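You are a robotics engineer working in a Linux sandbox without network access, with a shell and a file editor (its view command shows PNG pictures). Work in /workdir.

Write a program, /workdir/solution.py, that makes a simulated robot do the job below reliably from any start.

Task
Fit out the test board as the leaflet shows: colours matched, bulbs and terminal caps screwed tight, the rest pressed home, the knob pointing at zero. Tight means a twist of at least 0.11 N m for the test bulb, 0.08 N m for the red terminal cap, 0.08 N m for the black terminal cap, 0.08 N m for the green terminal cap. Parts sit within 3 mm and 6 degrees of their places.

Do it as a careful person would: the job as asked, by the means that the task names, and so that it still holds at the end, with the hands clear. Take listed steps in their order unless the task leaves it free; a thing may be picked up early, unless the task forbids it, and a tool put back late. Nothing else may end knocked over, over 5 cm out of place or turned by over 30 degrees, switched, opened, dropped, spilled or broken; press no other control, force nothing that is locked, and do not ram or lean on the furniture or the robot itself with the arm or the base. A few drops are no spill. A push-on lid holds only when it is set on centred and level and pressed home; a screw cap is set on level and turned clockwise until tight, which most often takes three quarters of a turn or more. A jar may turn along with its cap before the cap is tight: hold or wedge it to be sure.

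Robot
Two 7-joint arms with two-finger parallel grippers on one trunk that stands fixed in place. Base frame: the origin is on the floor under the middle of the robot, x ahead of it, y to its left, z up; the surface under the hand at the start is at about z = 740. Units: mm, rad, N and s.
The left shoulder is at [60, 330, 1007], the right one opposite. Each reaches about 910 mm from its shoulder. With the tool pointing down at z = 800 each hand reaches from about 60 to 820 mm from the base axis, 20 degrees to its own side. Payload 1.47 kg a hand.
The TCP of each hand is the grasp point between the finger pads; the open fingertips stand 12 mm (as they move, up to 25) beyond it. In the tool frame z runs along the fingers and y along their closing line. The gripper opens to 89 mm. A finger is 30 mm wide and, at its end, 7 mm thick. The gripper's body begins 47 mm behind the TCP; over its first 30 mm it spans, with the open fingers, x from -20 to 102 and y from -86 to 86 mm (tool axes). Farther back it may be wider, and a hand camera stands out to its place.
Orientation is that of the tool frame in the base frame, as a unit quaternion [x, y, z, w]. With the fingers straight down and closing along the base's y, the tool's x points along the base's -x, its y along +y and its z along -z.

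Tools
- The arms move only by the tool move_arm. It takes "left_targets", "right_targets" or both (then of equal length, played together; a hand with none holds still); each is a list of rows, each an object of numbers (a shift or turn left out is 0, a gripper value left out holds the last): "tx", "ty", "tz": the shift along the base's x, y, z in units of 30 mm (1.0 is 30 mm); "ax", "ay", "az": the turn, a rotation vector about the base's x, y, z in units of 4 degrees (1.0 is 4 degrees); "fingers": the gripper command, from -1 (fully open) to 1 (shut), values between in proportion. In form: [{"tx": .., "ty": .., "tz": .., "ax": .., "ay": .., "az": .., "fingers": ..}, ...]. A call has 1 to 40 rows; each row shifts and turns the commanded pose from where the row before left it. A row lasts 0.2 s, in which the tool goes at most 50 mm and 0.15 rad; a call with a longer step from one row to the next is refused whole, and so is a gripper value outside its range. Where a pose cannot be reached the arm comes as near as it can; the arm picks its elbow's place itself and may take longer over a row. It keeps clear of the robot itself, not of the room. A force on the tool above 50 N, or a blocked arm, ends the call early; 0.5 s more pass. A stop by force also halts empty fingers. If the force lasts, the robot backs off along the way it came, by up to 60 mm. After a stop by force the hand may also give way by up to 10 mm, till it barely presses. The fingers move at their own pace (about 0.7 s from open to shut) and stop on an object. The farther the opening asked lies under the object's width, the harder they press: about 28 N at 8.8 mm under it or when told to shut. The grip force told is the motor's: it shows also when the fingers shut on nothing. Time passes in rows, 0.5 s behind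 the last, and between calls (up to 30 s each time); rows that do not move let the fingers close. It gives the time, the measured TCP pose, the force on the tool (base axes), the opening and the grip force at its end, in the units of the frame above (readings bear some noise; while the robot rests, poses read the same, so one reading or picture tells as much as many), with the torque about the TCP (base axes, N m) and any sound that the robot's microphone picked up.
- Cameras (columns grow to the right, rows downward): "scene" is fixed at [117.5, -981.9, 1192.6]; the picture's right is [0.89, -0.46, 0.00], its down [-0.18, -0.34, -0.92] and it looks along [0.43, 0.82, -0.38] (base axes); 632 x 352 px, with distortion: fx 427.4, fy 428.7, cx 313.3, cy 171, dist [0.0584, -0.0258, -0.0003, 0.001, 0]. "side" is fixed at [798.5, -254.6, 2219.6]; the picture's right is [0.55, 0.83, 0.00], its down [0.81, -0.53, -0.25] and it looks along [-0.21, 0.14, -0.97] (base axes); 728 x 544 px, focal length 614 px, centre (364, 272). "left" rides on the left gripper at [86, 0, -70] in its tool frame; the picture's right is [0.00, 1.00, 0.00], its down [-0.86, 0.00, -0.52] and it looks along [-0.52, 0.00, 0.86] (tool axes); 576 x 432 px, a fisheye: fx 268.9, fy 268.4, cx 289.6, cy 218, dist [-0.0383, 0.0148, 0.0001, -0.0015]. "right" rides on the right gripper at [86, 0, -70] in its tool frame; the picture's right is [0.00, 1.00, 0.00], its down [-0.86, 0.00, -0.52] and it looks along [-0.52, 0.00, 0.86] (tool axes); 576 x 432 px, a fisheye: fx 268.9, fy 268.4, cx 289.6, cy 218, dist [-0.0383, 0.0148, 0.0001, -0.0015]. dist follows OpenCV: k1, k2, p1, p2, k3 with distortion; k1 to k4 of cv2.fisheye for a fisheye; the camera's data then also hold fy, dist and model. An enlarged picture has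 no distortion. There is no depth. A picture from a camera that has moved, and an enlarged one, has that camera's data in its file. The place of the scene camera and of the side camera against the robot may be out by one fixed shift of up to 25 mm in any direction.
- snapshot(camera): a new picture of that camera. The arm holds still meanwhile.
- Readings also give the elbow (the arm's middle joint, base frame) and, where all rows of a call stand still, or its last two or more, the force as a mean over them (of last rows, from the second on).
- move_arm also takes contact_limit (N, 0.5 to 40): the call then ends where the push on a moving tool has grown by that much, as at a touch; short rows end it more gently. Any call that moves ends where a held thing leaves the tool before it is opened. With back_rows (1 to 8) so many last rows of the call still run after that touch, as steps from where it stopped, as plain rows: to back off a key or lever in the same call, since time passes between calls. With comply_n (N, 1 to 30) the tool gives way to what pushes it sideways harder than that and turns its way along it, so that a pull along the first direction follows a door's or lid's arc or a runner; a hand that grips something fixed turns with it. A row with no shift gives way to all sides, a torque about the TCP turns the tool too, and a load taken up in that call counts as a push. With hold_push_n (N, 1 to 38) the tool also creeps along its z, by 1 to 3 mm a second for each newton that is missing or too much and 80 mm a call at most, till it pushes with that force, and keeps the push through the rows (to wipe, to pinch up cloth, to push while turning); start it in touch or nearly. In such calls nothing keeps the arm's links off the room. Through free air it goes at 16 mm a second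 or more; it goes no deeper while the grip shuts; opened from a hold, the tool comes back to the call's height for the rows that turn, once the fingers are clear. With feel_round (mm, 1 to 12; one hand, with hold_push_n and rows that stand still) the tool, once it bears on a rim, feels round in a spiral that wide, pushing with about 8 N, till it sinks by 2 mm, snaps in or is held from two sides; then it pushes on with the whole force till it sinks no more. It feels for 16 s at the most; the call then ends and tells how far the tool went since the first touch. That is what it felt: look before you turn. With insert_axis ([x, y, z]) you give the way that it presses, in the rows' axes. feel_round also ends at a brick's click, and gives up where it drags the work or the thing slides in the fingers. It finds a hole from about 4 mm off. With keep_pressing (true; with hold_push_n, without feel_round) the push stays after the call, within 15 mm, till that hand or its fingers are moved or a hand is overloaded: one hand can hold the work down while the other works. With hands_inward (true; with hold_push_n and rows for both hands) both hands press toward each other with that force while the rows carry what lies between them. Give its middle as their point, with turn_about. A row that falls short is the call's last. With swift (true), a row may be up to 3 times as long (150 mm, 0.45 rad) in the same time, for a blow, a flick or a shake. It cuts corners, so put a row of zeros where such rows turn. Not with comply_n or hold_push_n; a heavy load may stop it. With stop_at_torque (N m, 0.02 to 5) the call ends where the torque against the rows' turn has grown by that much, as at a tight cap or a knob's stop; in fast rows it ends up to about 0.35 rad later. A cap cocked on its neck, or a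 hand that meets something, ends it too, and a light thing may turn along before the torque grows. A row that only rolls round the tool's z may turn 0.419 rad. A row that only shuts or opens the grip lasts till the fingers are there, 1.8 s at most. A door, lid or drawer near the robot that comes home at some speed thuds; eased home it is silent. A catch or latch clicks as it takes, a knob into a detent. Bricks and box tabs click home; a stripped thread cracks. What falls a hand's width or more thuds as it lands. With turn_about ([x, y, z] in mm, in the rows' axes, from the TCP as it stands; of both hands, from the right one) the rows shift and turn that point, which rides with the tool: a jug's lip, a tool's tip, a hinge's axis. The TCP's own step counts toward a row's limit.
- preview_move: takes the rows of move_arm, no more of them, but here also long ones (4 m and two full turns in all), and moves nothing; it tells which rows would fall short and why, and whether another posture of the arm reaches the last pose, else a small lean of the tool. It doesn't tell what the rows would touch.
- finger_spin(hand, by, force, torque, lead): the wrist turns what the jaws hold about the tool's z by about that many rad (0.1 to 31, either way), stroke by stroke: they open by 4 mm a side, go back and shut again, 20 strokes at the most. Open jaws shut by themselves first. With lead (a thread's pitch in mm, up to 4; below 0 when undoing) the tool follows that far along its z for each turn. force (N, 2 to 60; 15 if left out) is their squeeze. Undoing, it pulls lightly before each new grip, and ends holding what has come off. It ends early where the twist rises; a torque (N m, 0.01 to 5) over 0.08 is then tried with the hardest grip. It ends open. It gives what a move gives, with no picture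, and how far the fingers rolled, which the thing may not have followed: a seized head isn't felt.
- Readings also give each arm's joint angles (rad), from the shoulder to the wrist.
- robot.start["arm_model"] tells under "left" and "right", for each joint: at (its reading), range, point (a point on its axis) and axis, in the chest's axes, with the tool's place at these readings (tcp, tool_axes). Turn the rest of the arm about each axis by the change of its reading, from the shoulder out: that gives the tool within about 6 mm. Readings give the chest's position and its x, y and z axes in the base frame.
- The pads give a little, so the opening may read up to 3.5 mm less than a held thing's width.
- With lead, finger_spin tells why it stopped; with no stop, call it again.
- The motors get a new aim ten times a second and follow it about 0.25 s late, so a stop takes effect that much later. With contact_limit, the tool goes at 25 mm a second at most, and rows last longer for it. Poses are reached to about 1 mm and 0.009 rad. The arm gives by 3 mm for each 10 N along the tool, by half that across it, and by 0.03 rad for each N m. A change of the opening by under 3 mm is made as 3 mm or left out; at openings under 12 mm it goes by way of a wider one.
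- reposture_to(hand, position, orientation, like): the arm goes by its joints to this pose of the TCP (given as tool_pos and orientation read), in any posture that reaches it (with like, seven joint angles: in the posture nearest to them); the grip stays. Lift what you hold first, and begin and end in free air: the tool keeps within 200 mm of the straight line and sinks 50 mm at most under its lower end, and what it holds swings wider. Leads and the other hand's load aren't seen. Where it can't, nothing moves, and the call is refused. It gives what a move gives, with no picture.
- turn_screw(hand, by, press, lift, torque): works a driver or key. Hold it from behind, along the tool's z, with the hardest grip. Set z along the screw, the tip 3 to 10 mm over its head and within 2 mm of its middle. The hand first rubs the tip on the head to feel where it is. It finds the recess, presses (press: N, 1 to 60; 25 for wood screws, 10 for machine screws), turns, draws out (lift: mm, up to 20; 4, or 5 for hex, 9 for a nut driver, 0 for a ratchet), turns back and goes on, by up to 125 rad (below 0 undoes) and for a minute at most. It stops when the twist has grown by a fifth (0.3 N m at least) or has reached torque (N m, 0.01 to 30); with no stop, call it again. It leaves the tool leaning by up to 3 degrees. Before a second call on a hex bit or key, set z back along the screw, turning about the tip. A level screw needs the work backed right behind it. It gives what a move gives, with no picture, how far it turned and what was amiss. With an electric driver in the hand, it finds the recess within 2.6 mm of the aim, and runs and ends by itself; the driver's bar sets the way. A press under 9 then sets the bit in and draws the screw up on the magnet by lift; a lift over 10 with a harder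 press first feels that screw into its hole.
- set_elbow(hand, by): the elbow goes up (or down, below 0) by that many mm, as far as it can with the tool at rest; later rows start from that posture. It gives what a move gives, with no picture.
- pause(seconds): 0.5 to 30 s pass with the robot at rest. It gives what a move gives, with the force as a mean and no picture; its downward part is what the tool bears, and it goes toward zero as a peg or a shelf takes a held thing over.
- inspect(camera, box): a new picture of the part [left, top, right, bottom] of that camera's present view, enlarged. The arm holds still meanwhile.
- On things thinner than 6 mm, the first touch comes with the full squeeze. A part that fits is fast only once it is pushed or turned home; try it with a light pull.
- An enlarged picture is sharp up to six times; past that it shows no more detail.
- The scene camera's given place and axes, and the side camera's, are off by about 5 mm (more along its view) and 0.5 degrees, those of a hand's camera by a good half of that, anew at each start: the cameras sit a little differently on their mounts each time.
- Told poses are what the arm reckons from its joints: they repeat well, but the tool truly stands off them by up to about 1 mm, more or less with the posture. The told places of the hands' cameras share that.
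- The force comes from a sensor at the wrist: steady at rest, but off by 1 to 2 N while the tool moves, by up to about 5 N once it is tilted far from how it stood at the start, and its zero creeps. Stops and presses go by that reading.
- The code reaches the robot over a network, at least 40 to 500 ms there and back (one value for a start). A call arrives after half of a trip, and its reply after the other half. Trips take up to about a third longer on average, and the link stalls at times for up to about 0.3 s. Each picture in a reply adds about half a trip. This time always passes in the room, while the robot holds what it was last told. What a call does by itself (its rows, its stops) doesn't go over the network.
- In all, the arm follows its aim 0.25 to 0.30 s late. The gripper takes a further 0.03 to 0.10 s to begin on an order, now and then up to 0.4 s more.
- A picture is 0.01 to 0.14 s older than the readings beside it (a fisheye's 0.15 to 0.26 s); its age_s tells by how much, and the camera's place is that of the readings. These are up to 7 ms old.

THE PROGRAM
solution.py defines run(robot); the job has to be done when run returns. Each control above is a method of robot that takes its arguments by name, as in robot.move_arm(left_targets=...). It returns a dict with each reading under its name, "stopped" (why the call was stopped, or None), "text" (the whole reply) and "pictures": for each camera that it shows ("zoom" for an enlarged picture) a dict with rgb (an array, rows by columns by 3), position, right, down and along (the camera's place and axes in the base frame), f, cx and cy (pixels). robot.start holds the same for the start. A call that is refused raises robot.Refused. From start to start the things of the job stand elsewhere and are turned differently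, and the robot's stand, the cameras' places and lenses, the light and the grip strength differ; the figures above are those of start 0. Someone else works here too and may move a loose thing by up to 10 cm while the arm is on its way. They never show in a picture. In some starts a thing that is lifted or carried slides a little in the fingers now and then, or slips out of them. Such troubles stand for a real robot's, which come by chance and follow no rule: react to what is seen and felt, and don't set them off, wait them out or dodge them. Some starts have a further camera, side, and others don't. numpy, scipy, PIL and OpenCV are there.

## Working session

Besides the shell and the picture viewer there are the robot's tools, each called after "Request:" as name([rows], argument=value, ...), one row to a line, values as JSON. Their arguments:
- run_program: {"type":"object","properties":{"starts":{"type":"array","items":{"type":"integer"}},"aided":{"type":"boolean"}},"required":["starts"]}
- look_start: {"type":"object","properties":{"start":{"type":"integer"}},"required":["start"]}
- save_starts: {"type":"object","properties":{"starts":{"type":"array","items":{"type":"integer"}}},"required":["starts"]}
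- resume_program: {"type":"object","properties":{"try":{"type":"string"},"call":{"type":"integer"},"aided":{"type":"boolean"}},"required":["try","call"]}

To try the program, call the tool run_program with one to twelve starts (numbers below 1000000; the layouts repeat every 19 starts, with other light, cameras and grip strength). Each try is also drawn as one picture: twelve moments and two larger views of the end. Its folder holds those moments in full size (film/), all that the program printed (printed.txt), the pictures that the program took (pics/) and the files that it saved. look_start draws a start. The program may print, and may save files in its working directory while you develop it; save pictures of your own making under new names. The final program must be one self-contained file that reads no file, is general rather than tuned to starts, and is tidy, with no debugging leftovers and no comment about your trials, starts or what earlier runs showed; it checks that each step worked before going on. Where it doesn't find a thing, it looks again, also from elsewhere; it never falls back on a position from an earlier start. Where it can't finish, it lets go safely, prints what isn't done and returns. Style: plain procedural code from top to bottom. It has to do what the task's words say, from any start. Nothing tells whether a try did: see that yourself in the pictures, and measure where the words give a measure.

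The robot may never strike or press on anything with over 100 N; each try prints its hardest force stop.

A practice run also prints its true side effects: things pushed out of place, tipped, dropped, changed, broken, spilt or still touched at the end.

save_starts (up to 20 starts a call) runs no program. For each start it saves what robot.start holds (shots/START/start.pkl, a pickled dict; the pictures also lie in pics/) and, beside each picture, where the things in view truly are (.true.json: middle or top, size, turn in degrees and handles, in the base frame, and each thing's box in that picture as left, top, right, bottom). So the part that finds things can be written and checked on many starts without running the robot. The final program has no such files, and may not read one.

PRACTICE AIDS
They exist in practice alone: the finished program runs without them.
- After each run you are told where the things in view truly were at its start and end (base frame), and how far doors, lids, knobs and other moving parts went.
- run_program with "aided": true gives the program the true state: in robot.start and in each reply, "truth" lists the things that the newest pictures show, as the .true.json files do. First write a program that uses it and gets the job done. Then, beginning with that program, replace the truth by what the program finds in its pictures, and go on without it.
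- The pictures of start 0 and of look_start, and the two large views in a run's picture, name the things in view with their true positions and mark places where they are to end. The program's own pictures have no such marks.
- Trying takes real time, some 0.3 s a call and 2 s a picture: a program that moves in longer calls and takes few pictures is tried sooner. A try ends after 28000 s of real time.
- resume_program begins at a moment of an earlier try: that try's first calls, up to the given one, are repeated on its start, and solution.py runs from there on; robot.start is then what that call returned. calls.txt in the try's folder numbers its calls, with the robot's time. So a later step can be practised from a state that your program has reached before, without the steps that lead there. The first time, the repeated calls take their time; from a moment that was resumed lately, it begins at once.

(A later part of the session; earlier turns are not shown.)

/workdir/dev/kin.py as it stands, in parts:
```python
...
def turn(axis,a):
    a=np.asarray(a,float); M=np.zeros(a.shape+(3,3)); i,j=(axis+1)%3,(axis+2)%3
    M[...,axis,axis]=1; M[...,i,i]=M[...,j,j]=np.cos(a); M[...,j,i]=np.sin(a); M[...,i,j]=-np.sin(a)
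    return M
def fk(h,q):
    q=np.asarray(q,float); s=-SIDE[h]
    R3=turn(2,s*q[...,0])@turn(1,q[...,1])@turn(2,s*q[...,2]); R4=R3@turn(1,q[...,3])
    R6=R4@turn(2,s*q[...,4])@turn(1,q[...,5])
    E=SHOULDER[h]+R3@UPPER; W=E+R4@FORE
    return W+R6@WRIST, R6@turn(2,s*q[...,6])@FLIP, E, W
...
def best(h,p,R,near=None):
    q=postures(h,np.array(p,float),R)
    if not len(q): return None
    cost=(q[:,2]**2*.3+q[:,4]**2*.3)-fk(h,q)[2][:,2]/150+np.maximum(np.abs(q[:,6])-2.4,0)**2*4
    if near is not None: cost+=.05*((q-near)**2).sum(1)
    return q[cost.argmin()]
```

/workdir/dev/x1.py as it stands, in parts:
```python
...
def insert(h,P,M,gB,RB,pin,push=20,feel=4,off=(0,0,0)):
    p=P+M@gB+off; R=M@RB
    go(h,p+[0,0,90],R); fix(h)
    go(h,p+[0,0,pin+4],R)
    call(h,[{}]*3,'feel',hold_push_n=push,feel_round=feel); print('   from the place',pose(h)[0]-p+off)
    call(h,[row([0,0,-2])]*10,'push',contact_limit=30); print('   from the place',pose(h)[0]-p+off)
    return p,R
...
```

```bash
cd /workdir && for n in 0 1 2 3 5 6 7 8 9; do echo "== $n"; grep -E "ease|->|short|failed" runs/012_start$n/log.txt | cut -c1-170 | head -12; done; head -30 runs/012_start4/calls.txt | cut -c1-200
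```

```text
== 0
[1 8] ease right [ 0.   -0.62 -0.61  2.36 -0.35  1.33  0.33] [-0.76 -0.49 -0.    2.37 -0.    1.26 -0.  ]
[2 9]   -> [-0.35 -0.52 -0.35  2.37 -0.17  1.27  0.17] (np.float64(0.489897948556631), np.float64(0.0))
[52 99] ease right [-1.54 -0.75  2.13  1.55  0.41  1.27  1.8 ] [ 0.93  0.5  -0.08  1.56 -0.18  1.22  2.17]
[53 101]   -> [-2.02 -0.52  2.81  1.56 -0.06  1.21  2.1 ] (np.float64(0.4898979485566078), np.float64(0.0))
[59 117] ease right [-0.39  1.06  1.4   1.51 -0.8   1.45 -1.59] [ 0.43  0.5   0.07  1.56  0.18  1.22 -2.18]
[60 119]   -> [ 0.2   0.52  0.36  1.56  0.04  1.21 -2.08] (np.float64(1.0246950765960041), np.float64(0.0))
[71 154] ease left [ 0.41 -0.87 -0.85  2.34 -0.62  1.49  0.61] [-0.78 -0.49  0.02  2.38  0.01  1.26 -0.  ]
[72 156]   -> [-0.45 -0.51 -0.26  2.38 -0.13  1.26  0.13] (np.float64(0.509901951359283), np.float64(0.10619136346727973))
== 1
[57 113] ease right [-0.24  0.98  1.03  1.18 -0.56  1.44 -1.77] [ 0.31  0.72  0.02  1.2   0.2   1.35 -2.15]
[58 115]   -> [ 0.26  0.72  0.1   1.2   0.15  1.34 -2.13] (np.float64(0.51961524227065), np.float64(0.11452462429978859))
[65 138] ease left [-0.41  0.58  1.25  2.4   1.02 -0.52 -1.16] [ 0.34  0.25  0.15  2.52 -0.36 -0.36  0.27]
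[66 140]   -> [-0.1   0.3   0.73  2.53  0.23 -0.35 -0.29] (np.float64(0.0), np.float64(0.05100265328259539))
[70 152] ease left [ 0.64 -1.09 -0.91  2.3  -0.78  1.67  0.78] [-0.77 -0.49  0.    2.38  0.    1.26 -0.  ]
[71 154]   -> [-0.38 -0.52 -0.32  2.38 -0.16  1.28  0.16] (np.float64(1.319090595827359), np.float64(0.1491193158146766))
== 2
[27 43] ease right [ 0.01 -1.04  0.52  2.61  0.56  1.3  -0.53] [ 0.77 -0.87  0.    2.65 -0.    1.12 -0.  ]
[28 44]   -> [ 0.5  -0.89  0.2   2.64  0.2   1.14 -0.19] (np.float64(1.0246950765959486), np.float64(0.1920805620290022))
[52 77] ease right [-0.05  0.49  1.07  1.86 -0.64  1.28  2.53] [ 0.93  0.27 -0.07  1.89 -0.21  1.13  2.22]
[53 79]   -> [ 0.2   0.35  0.75  1.88 -0.46  1.2   2.41] (np.float64(1.2124355652982173), np.float64(0.11429250320955897))
[57 86] ease right [-1.55  0.96  1.75  2.92 -2.06  0.54  1.31] [-0.57 -0.3   0.9   3.05 -0.85 -0.63  0.67]
[58 88]   -> [-1.93  0.31  2.41  2.71 -2.86  0.03  2.66] (np.float64(0.41231056256175297), np.float64(0.15436129513364524))
[62 101] ease right [-2.74  0.87  2.29  2.34 -0.62  1.49  0.6 ] [-0.76 -0.5  -0.    2.39 -0.    1.25 -0.  ]
[63 102]   -> [-3.    0.69  2.44  2.36 -0.44  1.36  0.42] (np.float64(0.22360679774997896), np.float64(0.0))
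[72 127] ease left [ 0.02 -0.63 -0.62  2.37 -0.36  1.33  0.36] [-0.73 -0.49 -0.02  2.38 -0.02  1.26  0.02]
[73 128]   -> [-0.32 -0.53 -0.36  2.38 -0.19  1.28  0.19] (np.float64(0.5099019513592717), np.float64(0.1620590977106756))
== 3
[49 69] ease right [-0.14 -1.02 -0.4   2.65 -0.44  1.26  0.41] [-0.72 -0.93 -0.    2.68 -0.    1.15 -0.  ]
[50 70]   -> [-0.36 -0.96 -0.26  2.67 -0.28  1.19  0.26] (np.float64(0.0), np.float64(0.0))
[52 77] ease right [ 0.08  0.58  0.9   1.67 -0.65  1.33  2.5 ] [ 0.79  0.4   0.01  1.7  -0.23  1.18  2.22]
[53 78]   -> [ 0.33  0.46  0.56  1.69 -0.46  1.24  2.38] (np.float64(0.5477225575051765), np.float64(0.0))
[59 91] ease right [ 2.58 -0.93 -1.79  1.67 -0.68  1.34 -1.63] [ 0.34  0.4   0.08  1.7   0.19  1.17 -2.2 ]
[60 93]   -> [ 3.05 -0.46 -2.55  1.71 -0.04  1.16 -2.04] (np.float64(0.7810249675906247), np.float64(0.0))
[71 124] ease left [ 0.06 -0.64 -0.65  2.36 -0.38  1.34  0.37] [-0.77 -0.49  0.01  2.38  0.    1.26 -0.  ]
[72 126]   -> [-0.24 -0.55 -0.43  2.37 -0.23  1.29  0.22] (np.float64(0.5744562646538147), np.float64(0.0))
== 5
[49 65] ease right [-0.16 -1.02 -0.39  2.65 -0.43  1.25  0.4 ] [-0.71 -0.93 -0.01  2.68 -0.01  1.15 -0.  ]
[50 66]   -> [-0.43 -0.96 -0.21  2.67 -0.23  1.18  0.21] (np.float64(0.5099019513592717), np.float64(0.48267380301374324))
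[52 73] ease right [-1.6  -0.83  2.2   1.36  0.42  1.33  1.81] [ 0.93  0.61 -0.01  1.38 -0.22  1.28  2.17]
[53 74]   -> [-1.85 -0.67  2.62  1.38  0.1   1.27  1.99] (np.float64(0.5385164807134251), np.float64(0.11396210893294657))
[61 94] ease right [-2.72  0.88  2.29  2.33 -0.62  1.49  0.61] [-0.77 -0.5   0.01  2.38  0.    1.26 -0.  ]
[62 95]   -> [-2.98  0.7   2.43  2.36 -0.45  1.37  0.43] (np.float64(0.3605551275463863), np.float64(0.10634713865033212))
[71 117] ease left [ 0.21 -0.73 -0.75  2.36 -0.48  1.39  0.46] [-0.76 -0.5  -0.01  2.39 -0.    1.25 -0.  ]
[72 119]   -> [-0.37 -0.53 -0.32  2.38 -0.17  1.27  0.16] (np.float64(0.9797958971132388), np.float64(0.16756256640317735))
== 6
[49 76] ease right [-0.14 -1.02 -0.39  2.65 -0.43  1.26  0.41] [-0.72 -0.93  0.    2.67 -0.    1.16 -0.  ]
[50 78]   -> [-0.35 -0.96 -0.26  2.66 -0.28  1.2   0.26] (np.float64(0.22360679774992814), np.float64(0.11447430611647001))
[52 84] ease right [ 0.12  0.6   1.    1.7  -0.7   1.34  2.52] [ 0.98  0.38 -0.07  1.74 -0.2   1.15  2.2 ]
[53 86]   -> [ 0.61  0.4   0.37  1.73 -0.38  1.2   2.32] (np.float64(0.8602325267042981), np.float64(0.3031359355975072))
[61 107] ease right [ 0.1  -0.68 -0.68  2.36 -0.41  1.36  0.4 ] [-0.76 -0.5  -0.    2.38  0.    1.26 -0.  ]
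[62 109]   -> [-0.44 -0.52 -0.27  2.38 -0.13  1.27  0.13] (np.float64(0.37416573867738806), np.float64(0.0))
[71 134] ease left [ 0.2  -0.73 -0.74  2.36 -0.47  1.38  0.45] [-0.74 -0.5  -0.02  2.38 -0.01  1.26 -0.  ]
[72 135]   -> [-0.45 -0.52 -0.26  2.38 -0.13  1.26  0.12] (np.float64(0.5916079783099712), np.float64(0.0))
== 7
[27 52] ease right [-0.01 -1.04  0.53  2.61  0.57  1.31 -0.54] [ 0.77 -0.87  0.    2.64  0.    1.13 -0.  ]
[28 54]   -> [ 0.43 -0.9   0.25  2.64  0.26  1.16 -0.24] (np.float64(1.1445523142259455), np.float64(0.0))
[52 94] ease right [ 0.39  0.83  0.89  1.34 -0.9   1.28  1.63] [ 1.03  0.63 -0.1   1.39 -0.2   1.05  1.3 ]
[53 95]   -> [ 0.65  0.68  0.45  1.37 -0.57  1.13  1.49] (np.float64(0.14142135623724117), np.float64(0.0))
[59 106] ease right [ 0.12  0.76  0.75  1.4  -0.3   1.05 -1.01] [ 0.58  0.63  0.08  1.4   0.21  1.04 -1.3 ]
[60 108]   -> [ 0.35  0.66  0.39  1.4  -0.01  1.02 -1.18] (np.float64(0.9055385138137466), np.float64(0.0))
[69 137] ease left [-1.61 -0.97  1.74  1.69  0.73  1.37  1.59] [ 0.61  0.38 -0.08  1.73 -0.2   1.17  2.2 ]
[70 139]   -> [-2.36 -0.39  2.86  1.73 -0.12  1.15  2.15] (np.float64(0.9695359714832298), np.float64(0.1460433990571791))
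[72 144] ease left [-2.63  0.96  2.25  2.33 -0.69  1.56  0.68] [-0.77 -0.5   0.    2.38  0.    1.26 -0.  ]
[73 145]   -> [-2.99  0.7   2.43  2.36 -0.44  1.37  0.43] (np.float64(0.5385164807134462), np.float64(0.11459369812826951))
== 8
[24 35] ease left [-0.1  -1.04 -0.42  2.65 -0.47  1.28  0.45] [-0.73 -0.93  0.    2.67  0.    1.16 -0.  ]
[25 36]   -> [-0.53 -0.94 -0.14  2.67 -0.15  1.17  0.14] (np.float64(0.59160797831), np.float64(0.14792987598076066))
[52 71] ease right [-1.87 -1.16  2.09  0.74  0.68  1.61  1.81] [ 0.93  0.97 -0.05  0.77 -0.18  1.52  2.1 ]
[53 72]   -> [-2.09 -0.99  2.82  0.78  0.04  1.51  2.02] (np.float64(2.707397274136154), np.float64(0.15899416792902632))
[55 76] short right 3.37 0.21 [-1.55 -0.63  2.53  1.72 -0.42  0.92  1.19] [ 1.24  0.55 -0.17  1.69 -0.7   1.03  1.35]
[60 84]    > move_arm right {} [538.6  55.9 881. ] F [-0.2, 0.1, 0.2] w 88.80 right hand out of reach, approached as far as the arm can: row 12 (row 12: the arm is stretc
[60 84] short right 61.82 46.03 [-2.29 -1.38  1.53  0.51 -1.49 -1.58  1.59] [ 0.56  0.98  0.04  0.76  0.18  1.53 -2.1 ]
[60 84] look failed [535.6  106.   787.53]
[60 84] look failed [535.6  106.   787.53]
[60 84] look failed [535.6  106.   787.53]
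[60 84] look failed [535.6  106.   787.53]
== 9
[1 8] ease right [ 0.05 -0.65 -0.64  2.37 -0.38  1.34  0.37] [-0.75 -0.5  -0.01  2.39  0.    1.26 -0.  ]
[2 9]   -> [-0.72 -0.5  -0.04  2.38 -0.01  1.26  0.01] (np.float64(0.43588989435410125), np.float64(0.0))
[28 42] ease right [ 0.12 -0.99  0.46  2.62  0.48  1.25 -0.44] [ 0.75 -0.87  0.01  2.65  0.01  1.12 -0.  ]
[29 44]   -> [ 0.5  -0.89  0.2   2.64  0.2   1.15 -0.18] (np.float64(0.45825756949557656), np.float64(0.13299721150392363))
[59 85] ease right [-0.29  1.02  1.13  1.19 -0.65  1.47 -1.73] [ 0.3   0.71  0.04  1.22  0.19  1.35 -2.15]
[60 86]   -> [ 0.23  0.72  0.14  1.22  0.13  1.34 -2.12] (np.float64(0.6164414002968764), np.float64(0.0))
[71 116] ease left [ 0.47 -0.93 -0.87  2.33 -0.66  1.53  0.65] [-0.76 -0.5  -0.    2.38  0.    1.26 -0.  ]
[72 118]   -> [-0.36 -0.53 -0.33  2.38 -0.17  1.27  0.17] (np.float64(0.5099019513592717), np.float64(0.11457353420796058))
1 7.5 s move_arm
2 12.6 s move_arm
3 12.8 s inspect
4 15.2 s move_arm
5 15.3 s inspect
6 17.4 s move_arm
7 17.5 s inspect
8 19.5 s move_arm
9 19.7 s inspect
10 21.6 s move_arm
11 21.8 s inspect
12 24.2 s move_arm
13 24.4 s inspect
14 26.6 s move_arm
15 26.8 s inspect
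16 29.1 s move_arm
17 29.3 s inspect
18 31.3 s move_arm
19 31.4 s inspect
20 33.4 s move_arm
21 33.6 s inspect
22 35.6 s move_arm
23 35.7 s inspect
24 38.1 s move_arm
25 38.3 s inspect
26 39.9 s move_arm
27 43.6 s move_arm
28 43.8 s inspect
29 46.2 s move_arm
30 46.4 s inspect
```

```bash
cd /workdir && ls runs/012_start4 runs/012_start4/film runs/006_start0 runs/006_start0/film; for r in runs/00[5-9]_* runs/010*; do echo $r; grep -c reposture $r/calls.txt; done; cat runs/006_start0/printed.txt | cut -c1-200 | head -40; grep -n "fix" runs/010_start0/printed.txt runs/009_start0/printed.txt | cut -c1-220
```

```text
runs/006_start0:
calls.txt
film
film.png
pics
printed.txt
solution.py

runs/006_start0/film:
00_0s.png
01_0s.png
02_7s.png
03_7s.png
04_14s.png
05_14s.png
06_22s.png
07_22s.png
08_29s.png
09_29s.png
10_30s.png
11_30s.png

runs/012_start4:
calls.txt
film
film.png
log.txt
pics
printed.txt
solution.py
views.pkl

runs/012_start4/film:
00_0s.png
01_8s.png
02_13s.png
03_27s.png
04_33s.png
05_40s.png
06_46s.png
07_53s.png
08_58s.png
09_76s.png
10_83s.png
11_87s.png
runs/005_start0
0
runs/006_start0
7
runs/006_start1
7
runs/006_start22
7
runs/007_start0
34
runs/008_start0
0
runs/009_start0
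0
runs/010_start0
3
rep left [ 350.  450. 1050.] err [ 0.3  0.  -0.4] [-0.   -0.11  0.  ] None dt 3.4 real 1.7 [-0.36 -0.57 -0.02  2.32 -0.01  1.39 -0.38] [ 0.02 -0.   -0.02  0.   -0.01 -0.    0.01]
rep right [ 350. -450. 1050.] err [ 0.2 -0.3  0. ] [-0.11  0.23 -0.11] None dt 3.6 real 1.9 [-0.23 -0.57 -0.13  2.32 -0.07  1.39 -0.32] [ 0.  0. -0. -0. -0.  0.  0.]
rep left [535. -70. 970.] err [-0.4 -0.9  0. ] [-0.11 -0.11 -0.11] None dt 3.5 real 2.2 [ 0.6   0.54  0.14  1.3  -0.07  1.31 -2.4 ] [-0.01  0.    0.02  0.   -0.01 -0.    0.  ]
zoom cal (576, 576, 3) 325.5 286.8 430.2 real 1.2
rep left [535. -70. 970.] err [ 0.   0.5 -0.2] [ 0.16 -0.    0.16] None dt 3.7 real 1.6 [ 0.72  0.53 -0.03  1.3   0.02  1.3  -0.88] [ 0.02  0.   -0.03 -0.    0.01  0.   -0.01]
zoom cal (576, 576, 3) 324.1 289.4 432.2 real 1.7
rep left [535. -70. 970.] err [-0.2  0.3 -0.1] [0.   0.11 0.  ] None dt 3.9 real 1.6 [ 0.75  0.53 -0.07  1.3   0.04  1.3   0.68] [ 0.01  0.   -0.01 -0.    0.01  0.   -0.01]
zoom cal (576, 576, 3) 324.1 289.4 432.2 real 1.2
rep left [535. -70. 970.] err [-0.5  0.6 -0.1] [0.   0.16 0.  ] None dt 3.8 real 1.6 [ 0.73  0.53 -0.04  1.3   0.02  1.3   2.26] [ 0.02 -0.   -0.02  0.    0.01  0.   -0.01]
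zoom cal (576, 576, 3) 325.5 286.8 430.2 real 1.4
rep left [595.2  29.1 922. ] err [-0.3 -0.3 -0.5] [ 0.05 -0.01 -0.05] None dt 7.6 real 3.5 [-0.38  0.94  1.07  1.38 -0.14  1.24 -2.72] [-0.    0.01  0.01 -0.   -0.01  0.    0.01]
zoom cal (576, 576, 3) 327.9 289.4 426.3 real 1.4
Traceback (most recent call last):
  File "solution.py", line 113, in run
    p,R=lookat(C+d,C,np.array([-1.,0,0]) if d[0]==0 else np.array([0,1.*SIDE[h],0])); rep(robot,h,p,R); at(robot,h,C,150,'cal')
                                                                                      ~~~^^^^^^^^^^^^^
  File "solution.py", line 89, in rep
    try: r=note(robot.reposture_to(hand=h,position=[float(v) for v in p],orientation=[float(v) for v in Rot.from_matrix(R).as_quat()],like=[float(v) for v in q]))
                                                                                                                                                              ^
TypeError: 'NoneType' object is not iterable
runs/010_start0/printed.txt:1:fix right [ 0.3  -0.68 -0.55  2.44 -0.35  1.31 -0.05] [-0.28 -0.56 -0.09  2.46 -0.05  1.25 -0.34] dev [2.37 0.36 7.03]
runs/010_start0/printed.txt:6:fix left [ 0.18 -0.64 -0.46  2.45 -0.28  1.29 -0.12] [-0.31 -0.57 -0.07  2.46 -0.04  1.25 -0.36] dev [1.57 0.31 4.61]
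runs/010_start0/printed.txt:42:fix left [ 0.06 -0.61 -0.36  2.45 -0.21  1.27 -0.18] [-0.32 -0.57 -0.06  2.46 -0.03  1.25 -0.36] dev [0.88 0.45 2.71]
runs/009_start0/printed.txt:9:    def park(h): go(h,[350,450*SIDE[h],1000],rz(180)@DOWN); fix(h)
```

```bash
cd /workdir && grep -n "^rep" runs/007_start0/printed.txt | cut -c1-250
```

```text
1:rep left [ 350.  450. 1050.] err [ 0.3  0.  -0.4] [-0.   -0.11  0.  ] None dt 3.4 real 1.7 [-0.36 -0.57 -0.02  2.32 -0.01  1.39 -0.38] [ 0.02 -0.   -0.02  0.   -0.01 -0.    0.01]
2:rep right [ 350. -450. 1050.] err [ 0.2 -0.3  0. ] [-0.11  0.23 -0.11] None dt 3.6 real 1.9 [-0.23 -0.57 -0.13  2.32 -0.07  1.39 -0.32] [ 0.  0. -0. -0. -0.  0.  0.]
3:rep left [535. -70. 970.] err [-0.4 -0.9  0. ] [-0.11 -0.11 -0.11] None dt 3.5 real 2.1 [ 0.6   0.54  0.14  1.3  -0.07  1.31 -2.4 ] [-0.01  0.    0.02  0.   -0.01 -0.    0.  ]
5:rep left [535. -70. 970.] err [ 0.   0.5 -0.2] [ 0.16 -0.    0.16] None dt 3.7 real 1.5 [ 0.72  0.53 -0.03  1.3   0.02  1.3  -0.88] [ 0.02  0.   -0.03 -0.    0.01  0.   -0.01]
7:rep left [535. -70. 970.] err [0.  0.3 0. ] [0.   0.11 0.11] None dt 3.9 real 1.6 [ 0.75  0.53 -0.07  1.3   0.04  1.3   0.68] [ 0.    0.   -0.01 -0.    0.01  0.   -0.  ]
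9:rep left [535. -70. 970.] err [-0.1  0.5 -0.4] [ 0.    0.   -0.16] None dt 3.8 real 1.6 [ 0.73  0.53 -0.04  1.3   0.02  1.3   2.26] [ 0.01 -0.   -0.01  0.    0.01 -0.   -0.01]
11:rep left [535.  121.5 862.8] err [ 0.2 -0.5 -0. ] [-0.08 -0.13 -0.2 ] None dt 7.2 real 3.2 [-0.18  0.43  0.22  2.11  1.27  1.15 -2.46] [-0.01  0.    0.01 -0.   -0.   -0.   -0.  ]
13:rep left [343.5 -70.  862.8] err [-0.4  0.4  0.5] [ 0.03 -0.03 -0.25] None dt 5.0 real 2.2 [ 1.    0.83  0.56  2.04  1.43 -1.49 -0.42] [ 0.   -0.01 -0.01  0.01  0.    0.01  0.  ]
15:rep left [535.  -71.  943.9] err [0.7 0.5 0.5] [-0.04 -0.08 -0.  ] None dt 5.0 real 2.3 [ 0.74  0.57 -0.04  1.31 -0.01  1.29 -0.86] [ 0.01 -0.   -0.02  0.    0.01 -0.   -0.01]
17:rep left [450.  30. 880.] err [-0.4  0.1  0.2] [-0.   -0.11  0.11] None dt 3.8 real 1.7 [ 0.75  0.18 -0.09  2.09  0.02  0.88  0.64] [-0. -0.  0.  0. -0. -0.  0.]
19:rep left [580.  30. 880.] err [0.4 0.3 0. ] [0.   0.11 0.  ] None dt 2.5 real 1.0 [ 0.53  0.52 -0.01  1.59  0.01  1.03  0.52] [-0.01  0.    0.01 -0.   -0.01  0.    0.  ]
21:rep left [450. -70. 880.] err [1.3 0.5 0.4] [-0.   -0.11  0.  ] None dt 3.0 real 1.2 [ 0.79  0.38  0.01  1.8  -0.    0.96  0.8 ] [-0.01  0.    0.01 -0.   -0.01  0.    0.  ]
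23:rep left [580. -70. 880.] err [ 1.5  1.1 -0.1] [0. 0. 0.] None dt 2.6 real 1.0 [ 0.65  0.73  0.01  1.24 -0.01  1.17  0.66] [ 0.01  0.   -0.02 -0.    0.01  0.   -0.01]
25:rep left [ 450. -170.  880.] err [0.1 0.5 0.3] [ 0.11 -0.23  0.  ] None dt 2.5 real 1.0 [ 0.89  0.64  0.03  1.39 -0.02  1.11  0.92] [-0.   -0.    0.    0.   -0.01 -0.    0.  ]
29:rep left [ 350.  450. 1050.] err [0.9 0.  0.8] [ 0.    0.11 -0.11] None dt 4.8 real 1.8 [-0.23 -0.57 -0.13  2.32 -0.07  1.39 -0.32] [ 0.01  0.01 -0.   -0.   -0.    0.    0.  ]
30:rep right [535. -70. 970.] err [-0.7  0.4 -0.4] [-0.11 -0.23  0.  ] None dt 3.7 real 2.2 [ 0.12  0.26  0.43  1.73 -0.12  1.17 -2.56] [ 0.03 -0.01 -0.03  0.    0.01 -0.01 -0.  ]
32:rep right [535. -70. 970.] err [ 0.2  0.2 -0.1] [-0.08  0.08  0.08] None dt 4.0 real 1.6 [ 0.45  0.24  0.06  1.73 -0.01  1.17 -1.06] [-0.01  0.    0.01 -0.   -0.    0.    0.  ]
34:rep right [535. -70. 970.] err [ 0.3 -0.2  0.4] [ 0.23  0.11 -0.11] None dt 3.8 real 1.6 [ 0.5   0.24 -0.    1.73  0.    1.17  0.5 ] [ 0.05 -0.   -0.06  0.    0.02 -0.   -0.01]
36:rep right [535. -70. 970.] err [ 0.1  0.  -0.2] [ 0.24 -0.08 -0.  ] None dt 3.8 real 1.6 [ 0.56  0.24 -0.07  1.73  0.02  1.17  2.06] [ 0.06 -0.   -0.06  0.01  0.02 -0.01 -0.01]
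38:rep right [ 535.  -261.5  862.8] err [0.  0.  0.4] [ 0.15  0.06 -0.25] None dt 7.1 real 3.3 [-0.56  0.49  0.3   2.03  0.99  1.31 -2.46] [ 0.02 -0.   -0.02  0.    0.01  0.01 -0.  ]
40:rep right [343.5 -70.  862.8] err [ 0.  -0.6  0.3] [0.13 0.13 0.22] None dt 5.1 real 2.3 [ 1.29  0.51  0.17  2.65  1.43 -1.23  0.  ] [-0.02 -0.    0.01  0.01 -0.01 -0.    0.  ]
43:rep right [450.  30. 880.] err [   3.  -117.9  -67.7] [  9.54 -32.46  -7.1 ] stopped (right hand): the force on the tool passed its limit at 102 N (the readings are from after the stop); the commanded pose is now the measured one dt 3.7 real 1.3 [
45:rep right [580.  30. 880.] err [-125.2 -117.8  -70. ] [  9.42 -31.05  -8.61] stopped (right hand): the force on the tool passed its limit at 59 N (the readings are from after the stop); the commanded pose is now the measured one dt 2.3 real 1.2 [ 
47:rep right [450. -70. 880.] err [  6.3 -21.5 -71.4] [ 10.92 -28.57  -9.41] stopped (right hand): the force on the tool passed its limit at 65 N (the readings are from after the stop); the commanded pose is now the measured one dt 2.3 real 1.1 [ 0.6
49:rep right [580. -70. 880.] err [-121.6  -29.7  -76.3] [ 11.14 -27.27 -10.56] stopped (right hand): the force on the tool passed its limit at 84 N (the readings are from after the stop); the commanded pose is now the measured one dt 2.4 real 1.1 [ 
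51:rep right [ 450. -170.  880.] err [  9.  70. -75.] [ 14.25 -23.05 -10.31] stopped (right hand): the force on the tool passed its limit at 66 N (the readings are from after the stop); the commanded pose is now the measured one dt 2.4 real 1.2 [ 0.6
53:rep right [ 580. -170.  880.] err [-119.1   72.9  -73.2] [ 14.68 -20.12  -9.94] stopped (right hand): the force on the tool passed its limit at 67 N (the readings are from after the stop); the commanded pose is now the measured one dt 2.2 real 1.1
55:rep right [ 350. -450. 1050.] err [-0.6  0.   0. ] [0.   0.   0.11] None dt 3.7 real 1.7 [-0.27 -0.57 -0.09  2.32 -0.05  1.39 -0.34] [ 0. -0. -0.  0. -0. -0. -0.]
56:rep right [450.   0. 920.] err [-0.5  0.  -0.4] [-0.23  0.    0.  ] None dt 4.0 real 2.2 [ 0.32  0.35 -0.1   2.35  1.79  1.5  -2.7 ] [-0.03 -0.    0.04 -0.   -0.01 -0.02 -0.  ]
57:rep left [ 450.   40. 1110.] err [-0.3 -2.1  0.3] [-0.16  0.    0.  ] None dt 2.2 real 1.1 [ 0.28  0.04  0.37  1.58 -0.01  1.52 -0.92] [ 0.04  0.   -0.04 -0.    0.    0.    0.  ]
64:rep left [ 350.  450. 1050.] err [0.1 0.3 0.1] [-0.23 -0.23  0.11] None dt 3.0 real 1.3 [-0.36 -0.57 -0.02  2.32 -0.01  1.39 -0.38] [ 0.02 -0.   -0.02  0.   -0.   -0.    0.01]
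65:rep right [450.   0. 920.] err [-0.4  0.   0.3] [0.08 0.   0.  ] None dt 6.5 real 3.1 [0.09 0.35 0.14 2.34 1.75 1.43 2.  ] [ 0.02 -0.   -0.02  0.    0.    0.01 -0.  ]
66:rep left [ 450.   40. 1110.] err [0.7 0.9 0.4] [-0.08 -0.08  0.16] None dt 2.8 real 1.6 [ 0.28  0.04  0.37  1.58 -0.01  1.52 -0.92] [-0.07 -0.    0.07  0.   -0.   -0.   -0.  ]
73:rep left [ 350.  450. 1050.] err [ 0.9 -0.2  0. ] [ 0.    0.11 -0.11] None dt 3.8 real 1.5 [-0.41 -0.57  0.01  2.32  0.01  1.39 -0.4 ] [ 0.02  0.   -0.02 -0.   -0.01 -0.    0.01]
```

```bash
cd /workdir && sed -n 43p runs/007_start0/printed.txt; sed -n 1,60p dev/kin.py; python3 - <<'E'
import sys; sys.path.insert(0,'dev')
from kin import *
np.set_printoptions(precision=2,suppress=True)
q0=np.array([1.29,0.51,0.17,2.65,1.43,-1.23,0.])
DOWN=np.diag([-1.,1,-1]); R=turn(2,np.pi)@DOWN
q1=best('right',np.array([450,30,880.]),R,q0); print(q1)
for t in np.linspace(0,1,11):
    q=q0+t*(q1-q0); print(round(t,1),fk('right',q)[0],q)
E
```

```text
rep right [450.  30. 880.] err [   3.  -117.9  -67.7] [  9.54 -32.46  -7.1 ] stopped (right hand): the force on the tool passed its limit at 102 N (the readings are from after the stop); the commanded pose is now the measured one dt 3.7 real 1.3 [ 0.84  0.29 -0.1   1.93  0.04  0.92  0.72] [-0.06 -0.04  0.21  0.6   1.23 -1.32 -1.05]
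import numpy as np
from scipy.spatial.transform import Rotation as Rot
SHOULDER={'left':np.array([60.,330,1007]),'right':np.array([60.,-330,1007])}
SIDE={'left':1,'right':-1}
UPPER=np.array([52.5,0,293.]); FORE=np.array([-77.5,0,342.5]); WRIST=np.array([-76.,0,247.])
LIM=np.array([[-3.05433,3.05433],[-2.02458,2.05949],[-3.05433,3.05433],[-0.05236,3.15905],[-3.05433,3.05433],[-1.65806,3.10669],[-3.05433,3.05433]])
FLIP=np.diag([-1.,-1,1])
def turn(axis,a):
    a=np.asarray(a,float); M=np.zeros(a.shape+(3,3)); i,j=(axis+1)%3,(axis+2)%3
    M[...,axis,axis]=1; M[...,i,i]=M[...,j,j]=np.cos(a); M[...,j,i]=np.sin(a); M[...,i,j]=-np.sin(a)
    return M
def fk(h,q):
    q=np.asarray(q,float); s=-SIDE[h]
    R3=turn(2,s*q[...,0])@turn(1,q[...,1])@turn(2,s*q[...,2]); R4=R3@turn(1,q[...,3])
    R6=R4@turn(2,s*q[...,4])@turn(1,q[...,5])
    E=SHOULDER[h]+R3@UPPER; W=E+R4@FORE
    return W+R6@WRIST, R6@turn(2,s*q[...,6])@FLIP, E, W
def wrap(a): return (a+np.pi)%(2*np.pi)-np.pi
def postures(h,p,R):
    s=-SIDE[h]; q7=np.arange(-2.9,2.9,.02)
    R6=R@FLIP@turn(2,-s*q7); w=p-R6@WRIST-SHOULDER[h]
    c=((w**2).sum(1)-UPPER@UPPER-FORE@FORE)/(2*np.linalg.norm(UPPER)*np.linalg.norm(FORE))
    q4=np.arccos(np.clip(c,-1,1))+np.arctan2(UPPER[0],UPPER[2])-np.arctan2(FORE[0],FORE[2])
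    w4=turn(1,-q4)@UPPER+FORE; w6=np.einsum('nji,nj->ni',R6,w); sn=-w6[:,1]/w4[:,0]
    ok=(np.abs(c)<1)&(np.abs(sn)<1)
    q7,q4,w4,w6,sn,R6=(a[ok] for a in (q7,q4,w4,w6,sn,R6)); out=[]
    for t5 in (np.arcsin(sn),wrap(np.pi-np.arcsin(sn))):
        q6=wrap(np.arctan2(w4[:,0]*np.cos(t5),w4[:,2])-np.arctan2(w6[:,0],w6[:,2]))
        R3=R6@turn(1,-q6)@turn(2,-t5)@turn(1,-q4)
        for g in (1,-1):
            t1=np.arctan2(g*R3[:,1,2],g*R3[:,0,2]); t3=np.arctan2(g*R3[:,2,1],-g*R3[:,2,0])
            out.append(np.c_[s*t1,g*np.arccos(np.clip(R3[:,2,2],-1,1)),s*t3,q4,s*t5,q6,q7])
    q=np.vstack(out)
    return q[((q>LIM[:,0]+.1)&(q<LIM[:,1]-.1)).all(1)]
def best(h,p,R,near=None):
    q=postures(h,np.array(p,float),R)
    if not len(q): return None
    cost=(q[:,2]**2*.3+q[:,4]**2*.3)-fk(h,q)[2][:,2]/150+np.maximum(np.abs(q[:,6])-2.4,0)**2*4
    if near is not None: cost+=.05*((q-near)**2).sum(1)
    return q[cost.argmin()]
[ 0.84  0.29 -0.1   1.93  0.04  0.92  0.72]
0.0 [341.53 -67.97 862.76] [ 1.29  0.51  0.17  2.65  1.43 -1.23  0.  ]
0.1 [356.02 -21.03 830.82] [ 1.24  0.49  0.14  2.58  1.29 -1.01  0.07]
0.2 [365.59  27.56 810.72] [ 1.2   0.47  0.12  2.51  1.15 -0.8   0.14]
0.3 [371.74  72.52 801.77] [ 1.15  0.45  0.09  2.43  1.01 -0.58  0.22]
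0.4 [376.07 109.18 801.81] [ 1.11  0.42  0.06  2.36  0.87 -0.37  0.29]
0.5 [380.35 133.9  808.07] [ 1.06  0.4   0.04  2.29  0.73 -0.15  0.36]
0.6 [386.41 144.25 817.94] [1.02 0.38 0.01 2.22 0.59 0.06 0.43]
0.7 [395.88 138.95 829.74] [ 0.97  0.36 -0.02  2.14  0.45  0.28  0.5 ]
0.8 [409.84 117.68 843.14] [ 0.93  0.34 -0.05  2.07  0.32  0.49  0.58]
0.9 [428.33  80.94 859.19] [ 0.88  0.32 -0.07  2.    0.18  0.71  0.65]
1.0 [450.  30. 880.] [ 0.84  0.29 -0.1   1.93  0.04  0.92  0.72]
```

```bash
cd /workdir && sed -n '/^def main/,$p' runs/010_start0/solution.py | cut -c1-260; cut -c1-260 runs/010_start0/printed.txt | head -70
```

```text
def main(robot):
    park('left'); park('right')
    print('LINK')
    z=-dirn(131); M=frame(UP,z); O=np.array([377,-90,746.])-5*z
    gA=np.array([tip(29)-6+1.5,0,-5]); gB=np.array([0,0,12+tip(29)])
    pick('left',O,M,gA,RA,29,45)
    hand_over('left',gA,RA,gB,RB,29,29)
    p,R=insert('right',B0+[-77.5,-20,788.3],frame([0,1,0],UP),gB,RB,12,off=np.array([1.5,1.5,0]))
    grip('right',40); go('right',p+[0,0,100],R); at('right',B0+[-77.5,-20,795],60,'done')
    print('KNOB')
    M=frame(dirn(74-180+90),UP); g=np.array([0,0,4+tip(32)]); Rk=frame([1,0,0],[0,0,-1])
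    M=frame(dirn(74),UP)
    pick('right',np.array([403,-356,740.]),M,g,Rk,32,50); at('right',pose('right')[0]-[0,0,15],60,'knob')
    p,R=insert('right',B0+[-8,-94,776],np.eye(3),g,Rk,12)
    grip('right',45); go('right',p+[0,0,100],R); at('right',B0+[-8,-94,785],60,'done')
    print('LENS')
    g=np.array([0,0,3+tip(17)]); M=np.eye(3)
    pick('right',np.array([678,-295,740.]),M,g,Rk,17,35); at('right',pose('right')[0]-[0,0,15],60,'lens')
    p,R=insert('right',B0+[12,-156,775],np.eye(3),g,Rk,9)
    grip('right',27); go('right',p+[0,0,100],R); at('right',B0+[12,-156,785],60,'done')
    print('CAP')
    g=np.array([0,0,5+tip(19)]); M=frame([0,1,0],UP)
    pick('right',np.array([533,-312,740.]),M,g,Rk,19,35); at('right',pose('right')[0]-[0,0,15],60,'cap')
    P=B0+[-74,-72,781]; p=P+g; R=Rk
    go('right',p+[0,0,90],R); go('right',p+[0,0,16],R)
    call('right',[row([0,0,-1])]*20,'down',contact_limit=5); print(pose('right')[0]-p); at('right',P,60,'cap on')
    for k in range(3):
        spin('right',by=6.3,force=15,torque=.12,lead=1.0); print(pose('right')[0]-p)
    go('right',p+[0,0,100],R); at('right',P,60,'done')
    park('right')
    print('YELLOW')
    z=dirn(-98); M=frame(UP,z); O=np.array([750,236,753.5])-20.5*z
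    go('left',[700,236,900],rz(180)@DOWN); at('left',[750,236,753],60,'yellow')
    print('BULB')
    z=dirn(-108)*np.sin(np.radians(79))+UP*np.cos(np.radians(79)); M=frame(UP,z); O=np.array([682,314,759.])-37.5*z
    RAf=M.T@frame(-dirn(-108),-UP); gA=M.T@(np.r_[(O+7*z)[:2],745+tip(26)]-O); gB=np.array([0,0,44+tip(45)])
    pick('left',O,M,gA,RAf,26,45)
    hand_over('left',gA,RAf,gB,RB,26,45)
    P=B0+[74,60,778]; M=frame([0,1,0],UP); p=P+gB; R=M@RB
    go('right',p+[0,0,70],R); go('right',p+[0,0,26],R)
    call('right',[row([0,0,-1])]*35,'down',contact_limit=5); print(pose('right')[0]-p); at('right',P+[0,0,30],80,'bulb on')
    for k in range(3):
        spin('right',by=6.3,force=15,torque=.15,lead=3.6); print(pose('right')[0]-p)
    go('right',p+[0,0,70],R); at('right',P+[0,0,30],80,'done')
fix right [ 0.3  -0.68 -0.55  2.44 -0.35  1.31 -0.05] [-0.28 -0.56 -0.09  2.46 -0.05  1.25 -0.34] dev [2.37 0.36 7.03]
LINK
grip left t 26.8 [370.4 -82.1 766.9] F [-0.1, -0.2, 0.1] [0.02, -0.03, 0.0] w 0.0 22.8 
grip right t 50.1 [429.2 -25.6 926.3] F [-0.2, 0.2, -0.1] [-0.01, -0.02, -0.02] w 0.0 22.4 
grip left t 51.8 [430.6  16.9 910.1] F [0.0, 0.0, -0.1] [0.0, 0.01, 0.01] w 49.1 0.0 
fix left [ 0.18 -0.64 -0.46  2.45 -0.28  1.29 -0.12] [-0.31 -0.57 -0.07  2.46 -0.04  1.25 -0.36] dev [1.57 0.31 4.61]
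feel right t 85.0 [448.8 -73.6 812.9] F [1.9, 2.9, 6.4] [-0.04, -0.01, 0.02] w 0.0 22.8 the right tool went since the first touch: [0.1, -0.8, 0.1]
   from the place [  1.3    0.4  -12.22]
push right t 87.5 [449.  -73.5 813. ] F [0.1, -0.1, 0.9] [-0.04, 0.0, 0.02] w 0.0 22.3 stopped in row 8 (right hand): the force on the tool changed by as much as was asked; the commanded pose now lies on the row's line, as far along as the tool got
   from the place [  1.5    0.5  -12.12]
grip right t 89.2 [449.5 -73.4 812.7] F [-0.1, 0.2, -0.1] [-0.02, -0.02, 0.01] w 40.0 0.1 
KNOB
grip right t 100.7 [ 403.3 -356.   768.5] F [-0.1, 0.3, 0.0] [-0.05, -0.03, 0.01] w 32.0 27.3 
feel right t 118.5 [ 517.1 -148.5  806.1] F [0.0, 0.2, 0.7] [-0.02, 0.0, 0.0] w 32.0 27.9 the right tool went since the first touch: [-0.2, -0.6, 0.0] | stopped in row 3 (right hand): it sank and bears again, or is held from two sides; the commanded pose is no
   from the place [ 0.1  -0.5   1.45]
push right t 121.5 [ 519.6 -148.1  797.6] F [-7.7, -3.6, 23.1] [-0.35, 0.18, 0.09] w 32.0 28.0 heard: snap
   from the place [ 2.6  -0.1  -7.05]
grip right t 123.3 [ 519.4 -148.1  797.5] F [-0.1, 0.3, -0.1] [-0.05, -0.01, 0.0] w 44.9 0.0 
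    err [ -1.8   -1.   -11.85] [ 0.46  0.   -0.11] [ 0.41  0.15 -0.03  2.08  0.01  0.91  0.37] [ 0.41  0.33 -0.04  2.16  0.02  0.64  0.36]
LENS
grip right t 134.3 [ 678.4 -295.7  768.7] F [-0.1, 0.1, -0.1] [-0.03, -0.01, 0.01] w 16.8 27.7 
feel right t 150.3 [ 537.5 -210.6  803.1] F [0.0, -0.2, 1.3] [-0.05, -0.03, 0.02] w 16.8 28.1 the right tool went since the first touch: [-0.6, -0.7, -1.4] | heard: snap | stopped in row 3 (right hand): it sank and bears again, or is held from two sides; the c
   from the place [ 0.5 -0.6  0. ]
push right t 153.4 [ 538.9 -210.8  800.3] F [-1.1, -0.6, 1.5] [-0.05, -0.03, -0.01] w 16.3 27.8 heard: pop | stopped in row 10 (right hand): the force on the tool changed by as much as was asked; the commanded pose now lies on the row's line, as far along as t
   from the place [ 1.9 -0.8 -2.8]
grip right t 154.8 [ 537.8 -210.4  799.2] F [-0.3, 0.2, -0.3] [-0.01, -0.02, 0.01] w 27.2 0.0 heard: snap
CAP
grip right t 167.1 [ 533.4 -312.2  770.8] F [-0.2, 0.0, -0.1] [0.01, -0.03, 0.0] w 18.4 27.9 
down right t 179.5 [ 450.3 -126.3  815.7] F [-1.6, -0.6, 0.5] [-0.05, 0.0, 0.02] w 18.4 27.8 stopped in row 13 (right hand): the force on the tool changed by as much as was asked; the commanded pose now lies on the row's line, as far along as the tool got
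[-0.7 -0.3  4.6]
spin {'by': 6.3, 'force': 15, 'torque': 0.12, 'lead': 1.0} t 207.6 [ 450.9 -126.3  814.9] [-0.5, 0.0, -0.2] [0.01, -0.07, 0.02] 28.7 fingers rolled: 6.301 | strokes: 4
[-0.1 -0.3  3.8]
spin {'by': 6.3, 'force': 15, 'torque': 0.12, 'lead': 1.0} t 235.1 [ 451.2 -126.5  814. ] [-0.3, 0.0, -0.4] [0.01, -0.04, 0.01] 28.7 fingers rolled: 6.301 | strokes: 4
[ 0.2 -0.5  2.9]
spin {'by': 6.3, 'force': 15, 'torque': 0.12, 'lead': 1.0} t 269.1 [ 452.1 -126.6  812.8] [-0.3, 0.1, -0.2] [-0.01, -0.04, 0.0] 28.7 fingers rolled: 5.463 | strokes: 5 | stopped: the twist at the wrist rose to the torque asked for
[ 1.1 -0.6  1.7]
YELLOW
BULB
grip left t 288.3 [691.2 342.3 770. ] F [-0.5, 0.0, 0.1] [-0.01, -0.04, -0.01] w 25.7 27.8 
grip right t 304.7 [430.  -48.1 948.3] F [-0.8, 0.0, 0.0] [0.0, -0.06, -0.03] w 43.5 27.5 
grip left t 306.2 [430.2   4.5 918.6] F [-0.2, -0.1, -0.2] [-0.01, -0.01, 0.02] w 46.1 0.0 
fix left [ 0.06 -0.61 -0.36  2.45 -0.21  1.27 -0.18] [-0.32 -0.57 -0.06  2.46 -0.03  1.25 -0.36] dev [0.88 0.45 2.71]
down right t 323.6 [598.8   5.7 857.9] F [0.0, 0.3, 0.1] [0.0, -0.02, 0.0] w 43.5 28.2 stopped in row 16 (right hand): the force on the tool changed by as much as was asked; the commanded pose now lies on the row's line, as far along as the tool got
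[-0.2  -0.3  12.48]
spin {'by': 6.3, 'force': 15, 'torque': 0.15, 'lead': 3.6} t 344.2 [599.    5.4 854.1] [-0.3, 0.2, -0.2] [-0.04, -0.04, 0.02] 63.9 fingers rolled: 6.301 | strokes: 3
[ 0.   -0.6   8.68]
spin {'by': 6.3, 'force': 15, 'torque': 0.15, 'lead': 3.6} t 372.9 [599.    5.4 851.6] [-0.4, 0.1, -0.1] [-0.02, -0.05, 0.0] 63.9 fingers rolled: 6.301 | strokes: 3
[ 0.   -0.6   6.18]
spin {'by': 6.3, 'force': 15, 'torque': 0.15, 'lead': 3.6} t 409.1 [598.6   6.2 849.2] [-0.5, 0.1, -0.1] [-0.02, -0.06, 0.02] 63.6 fingers rolled: 5.55 | strokes: 4 | stopped: the twist at the wrist rose to the torque asked for
[-0.4   0.2   3.78]
```

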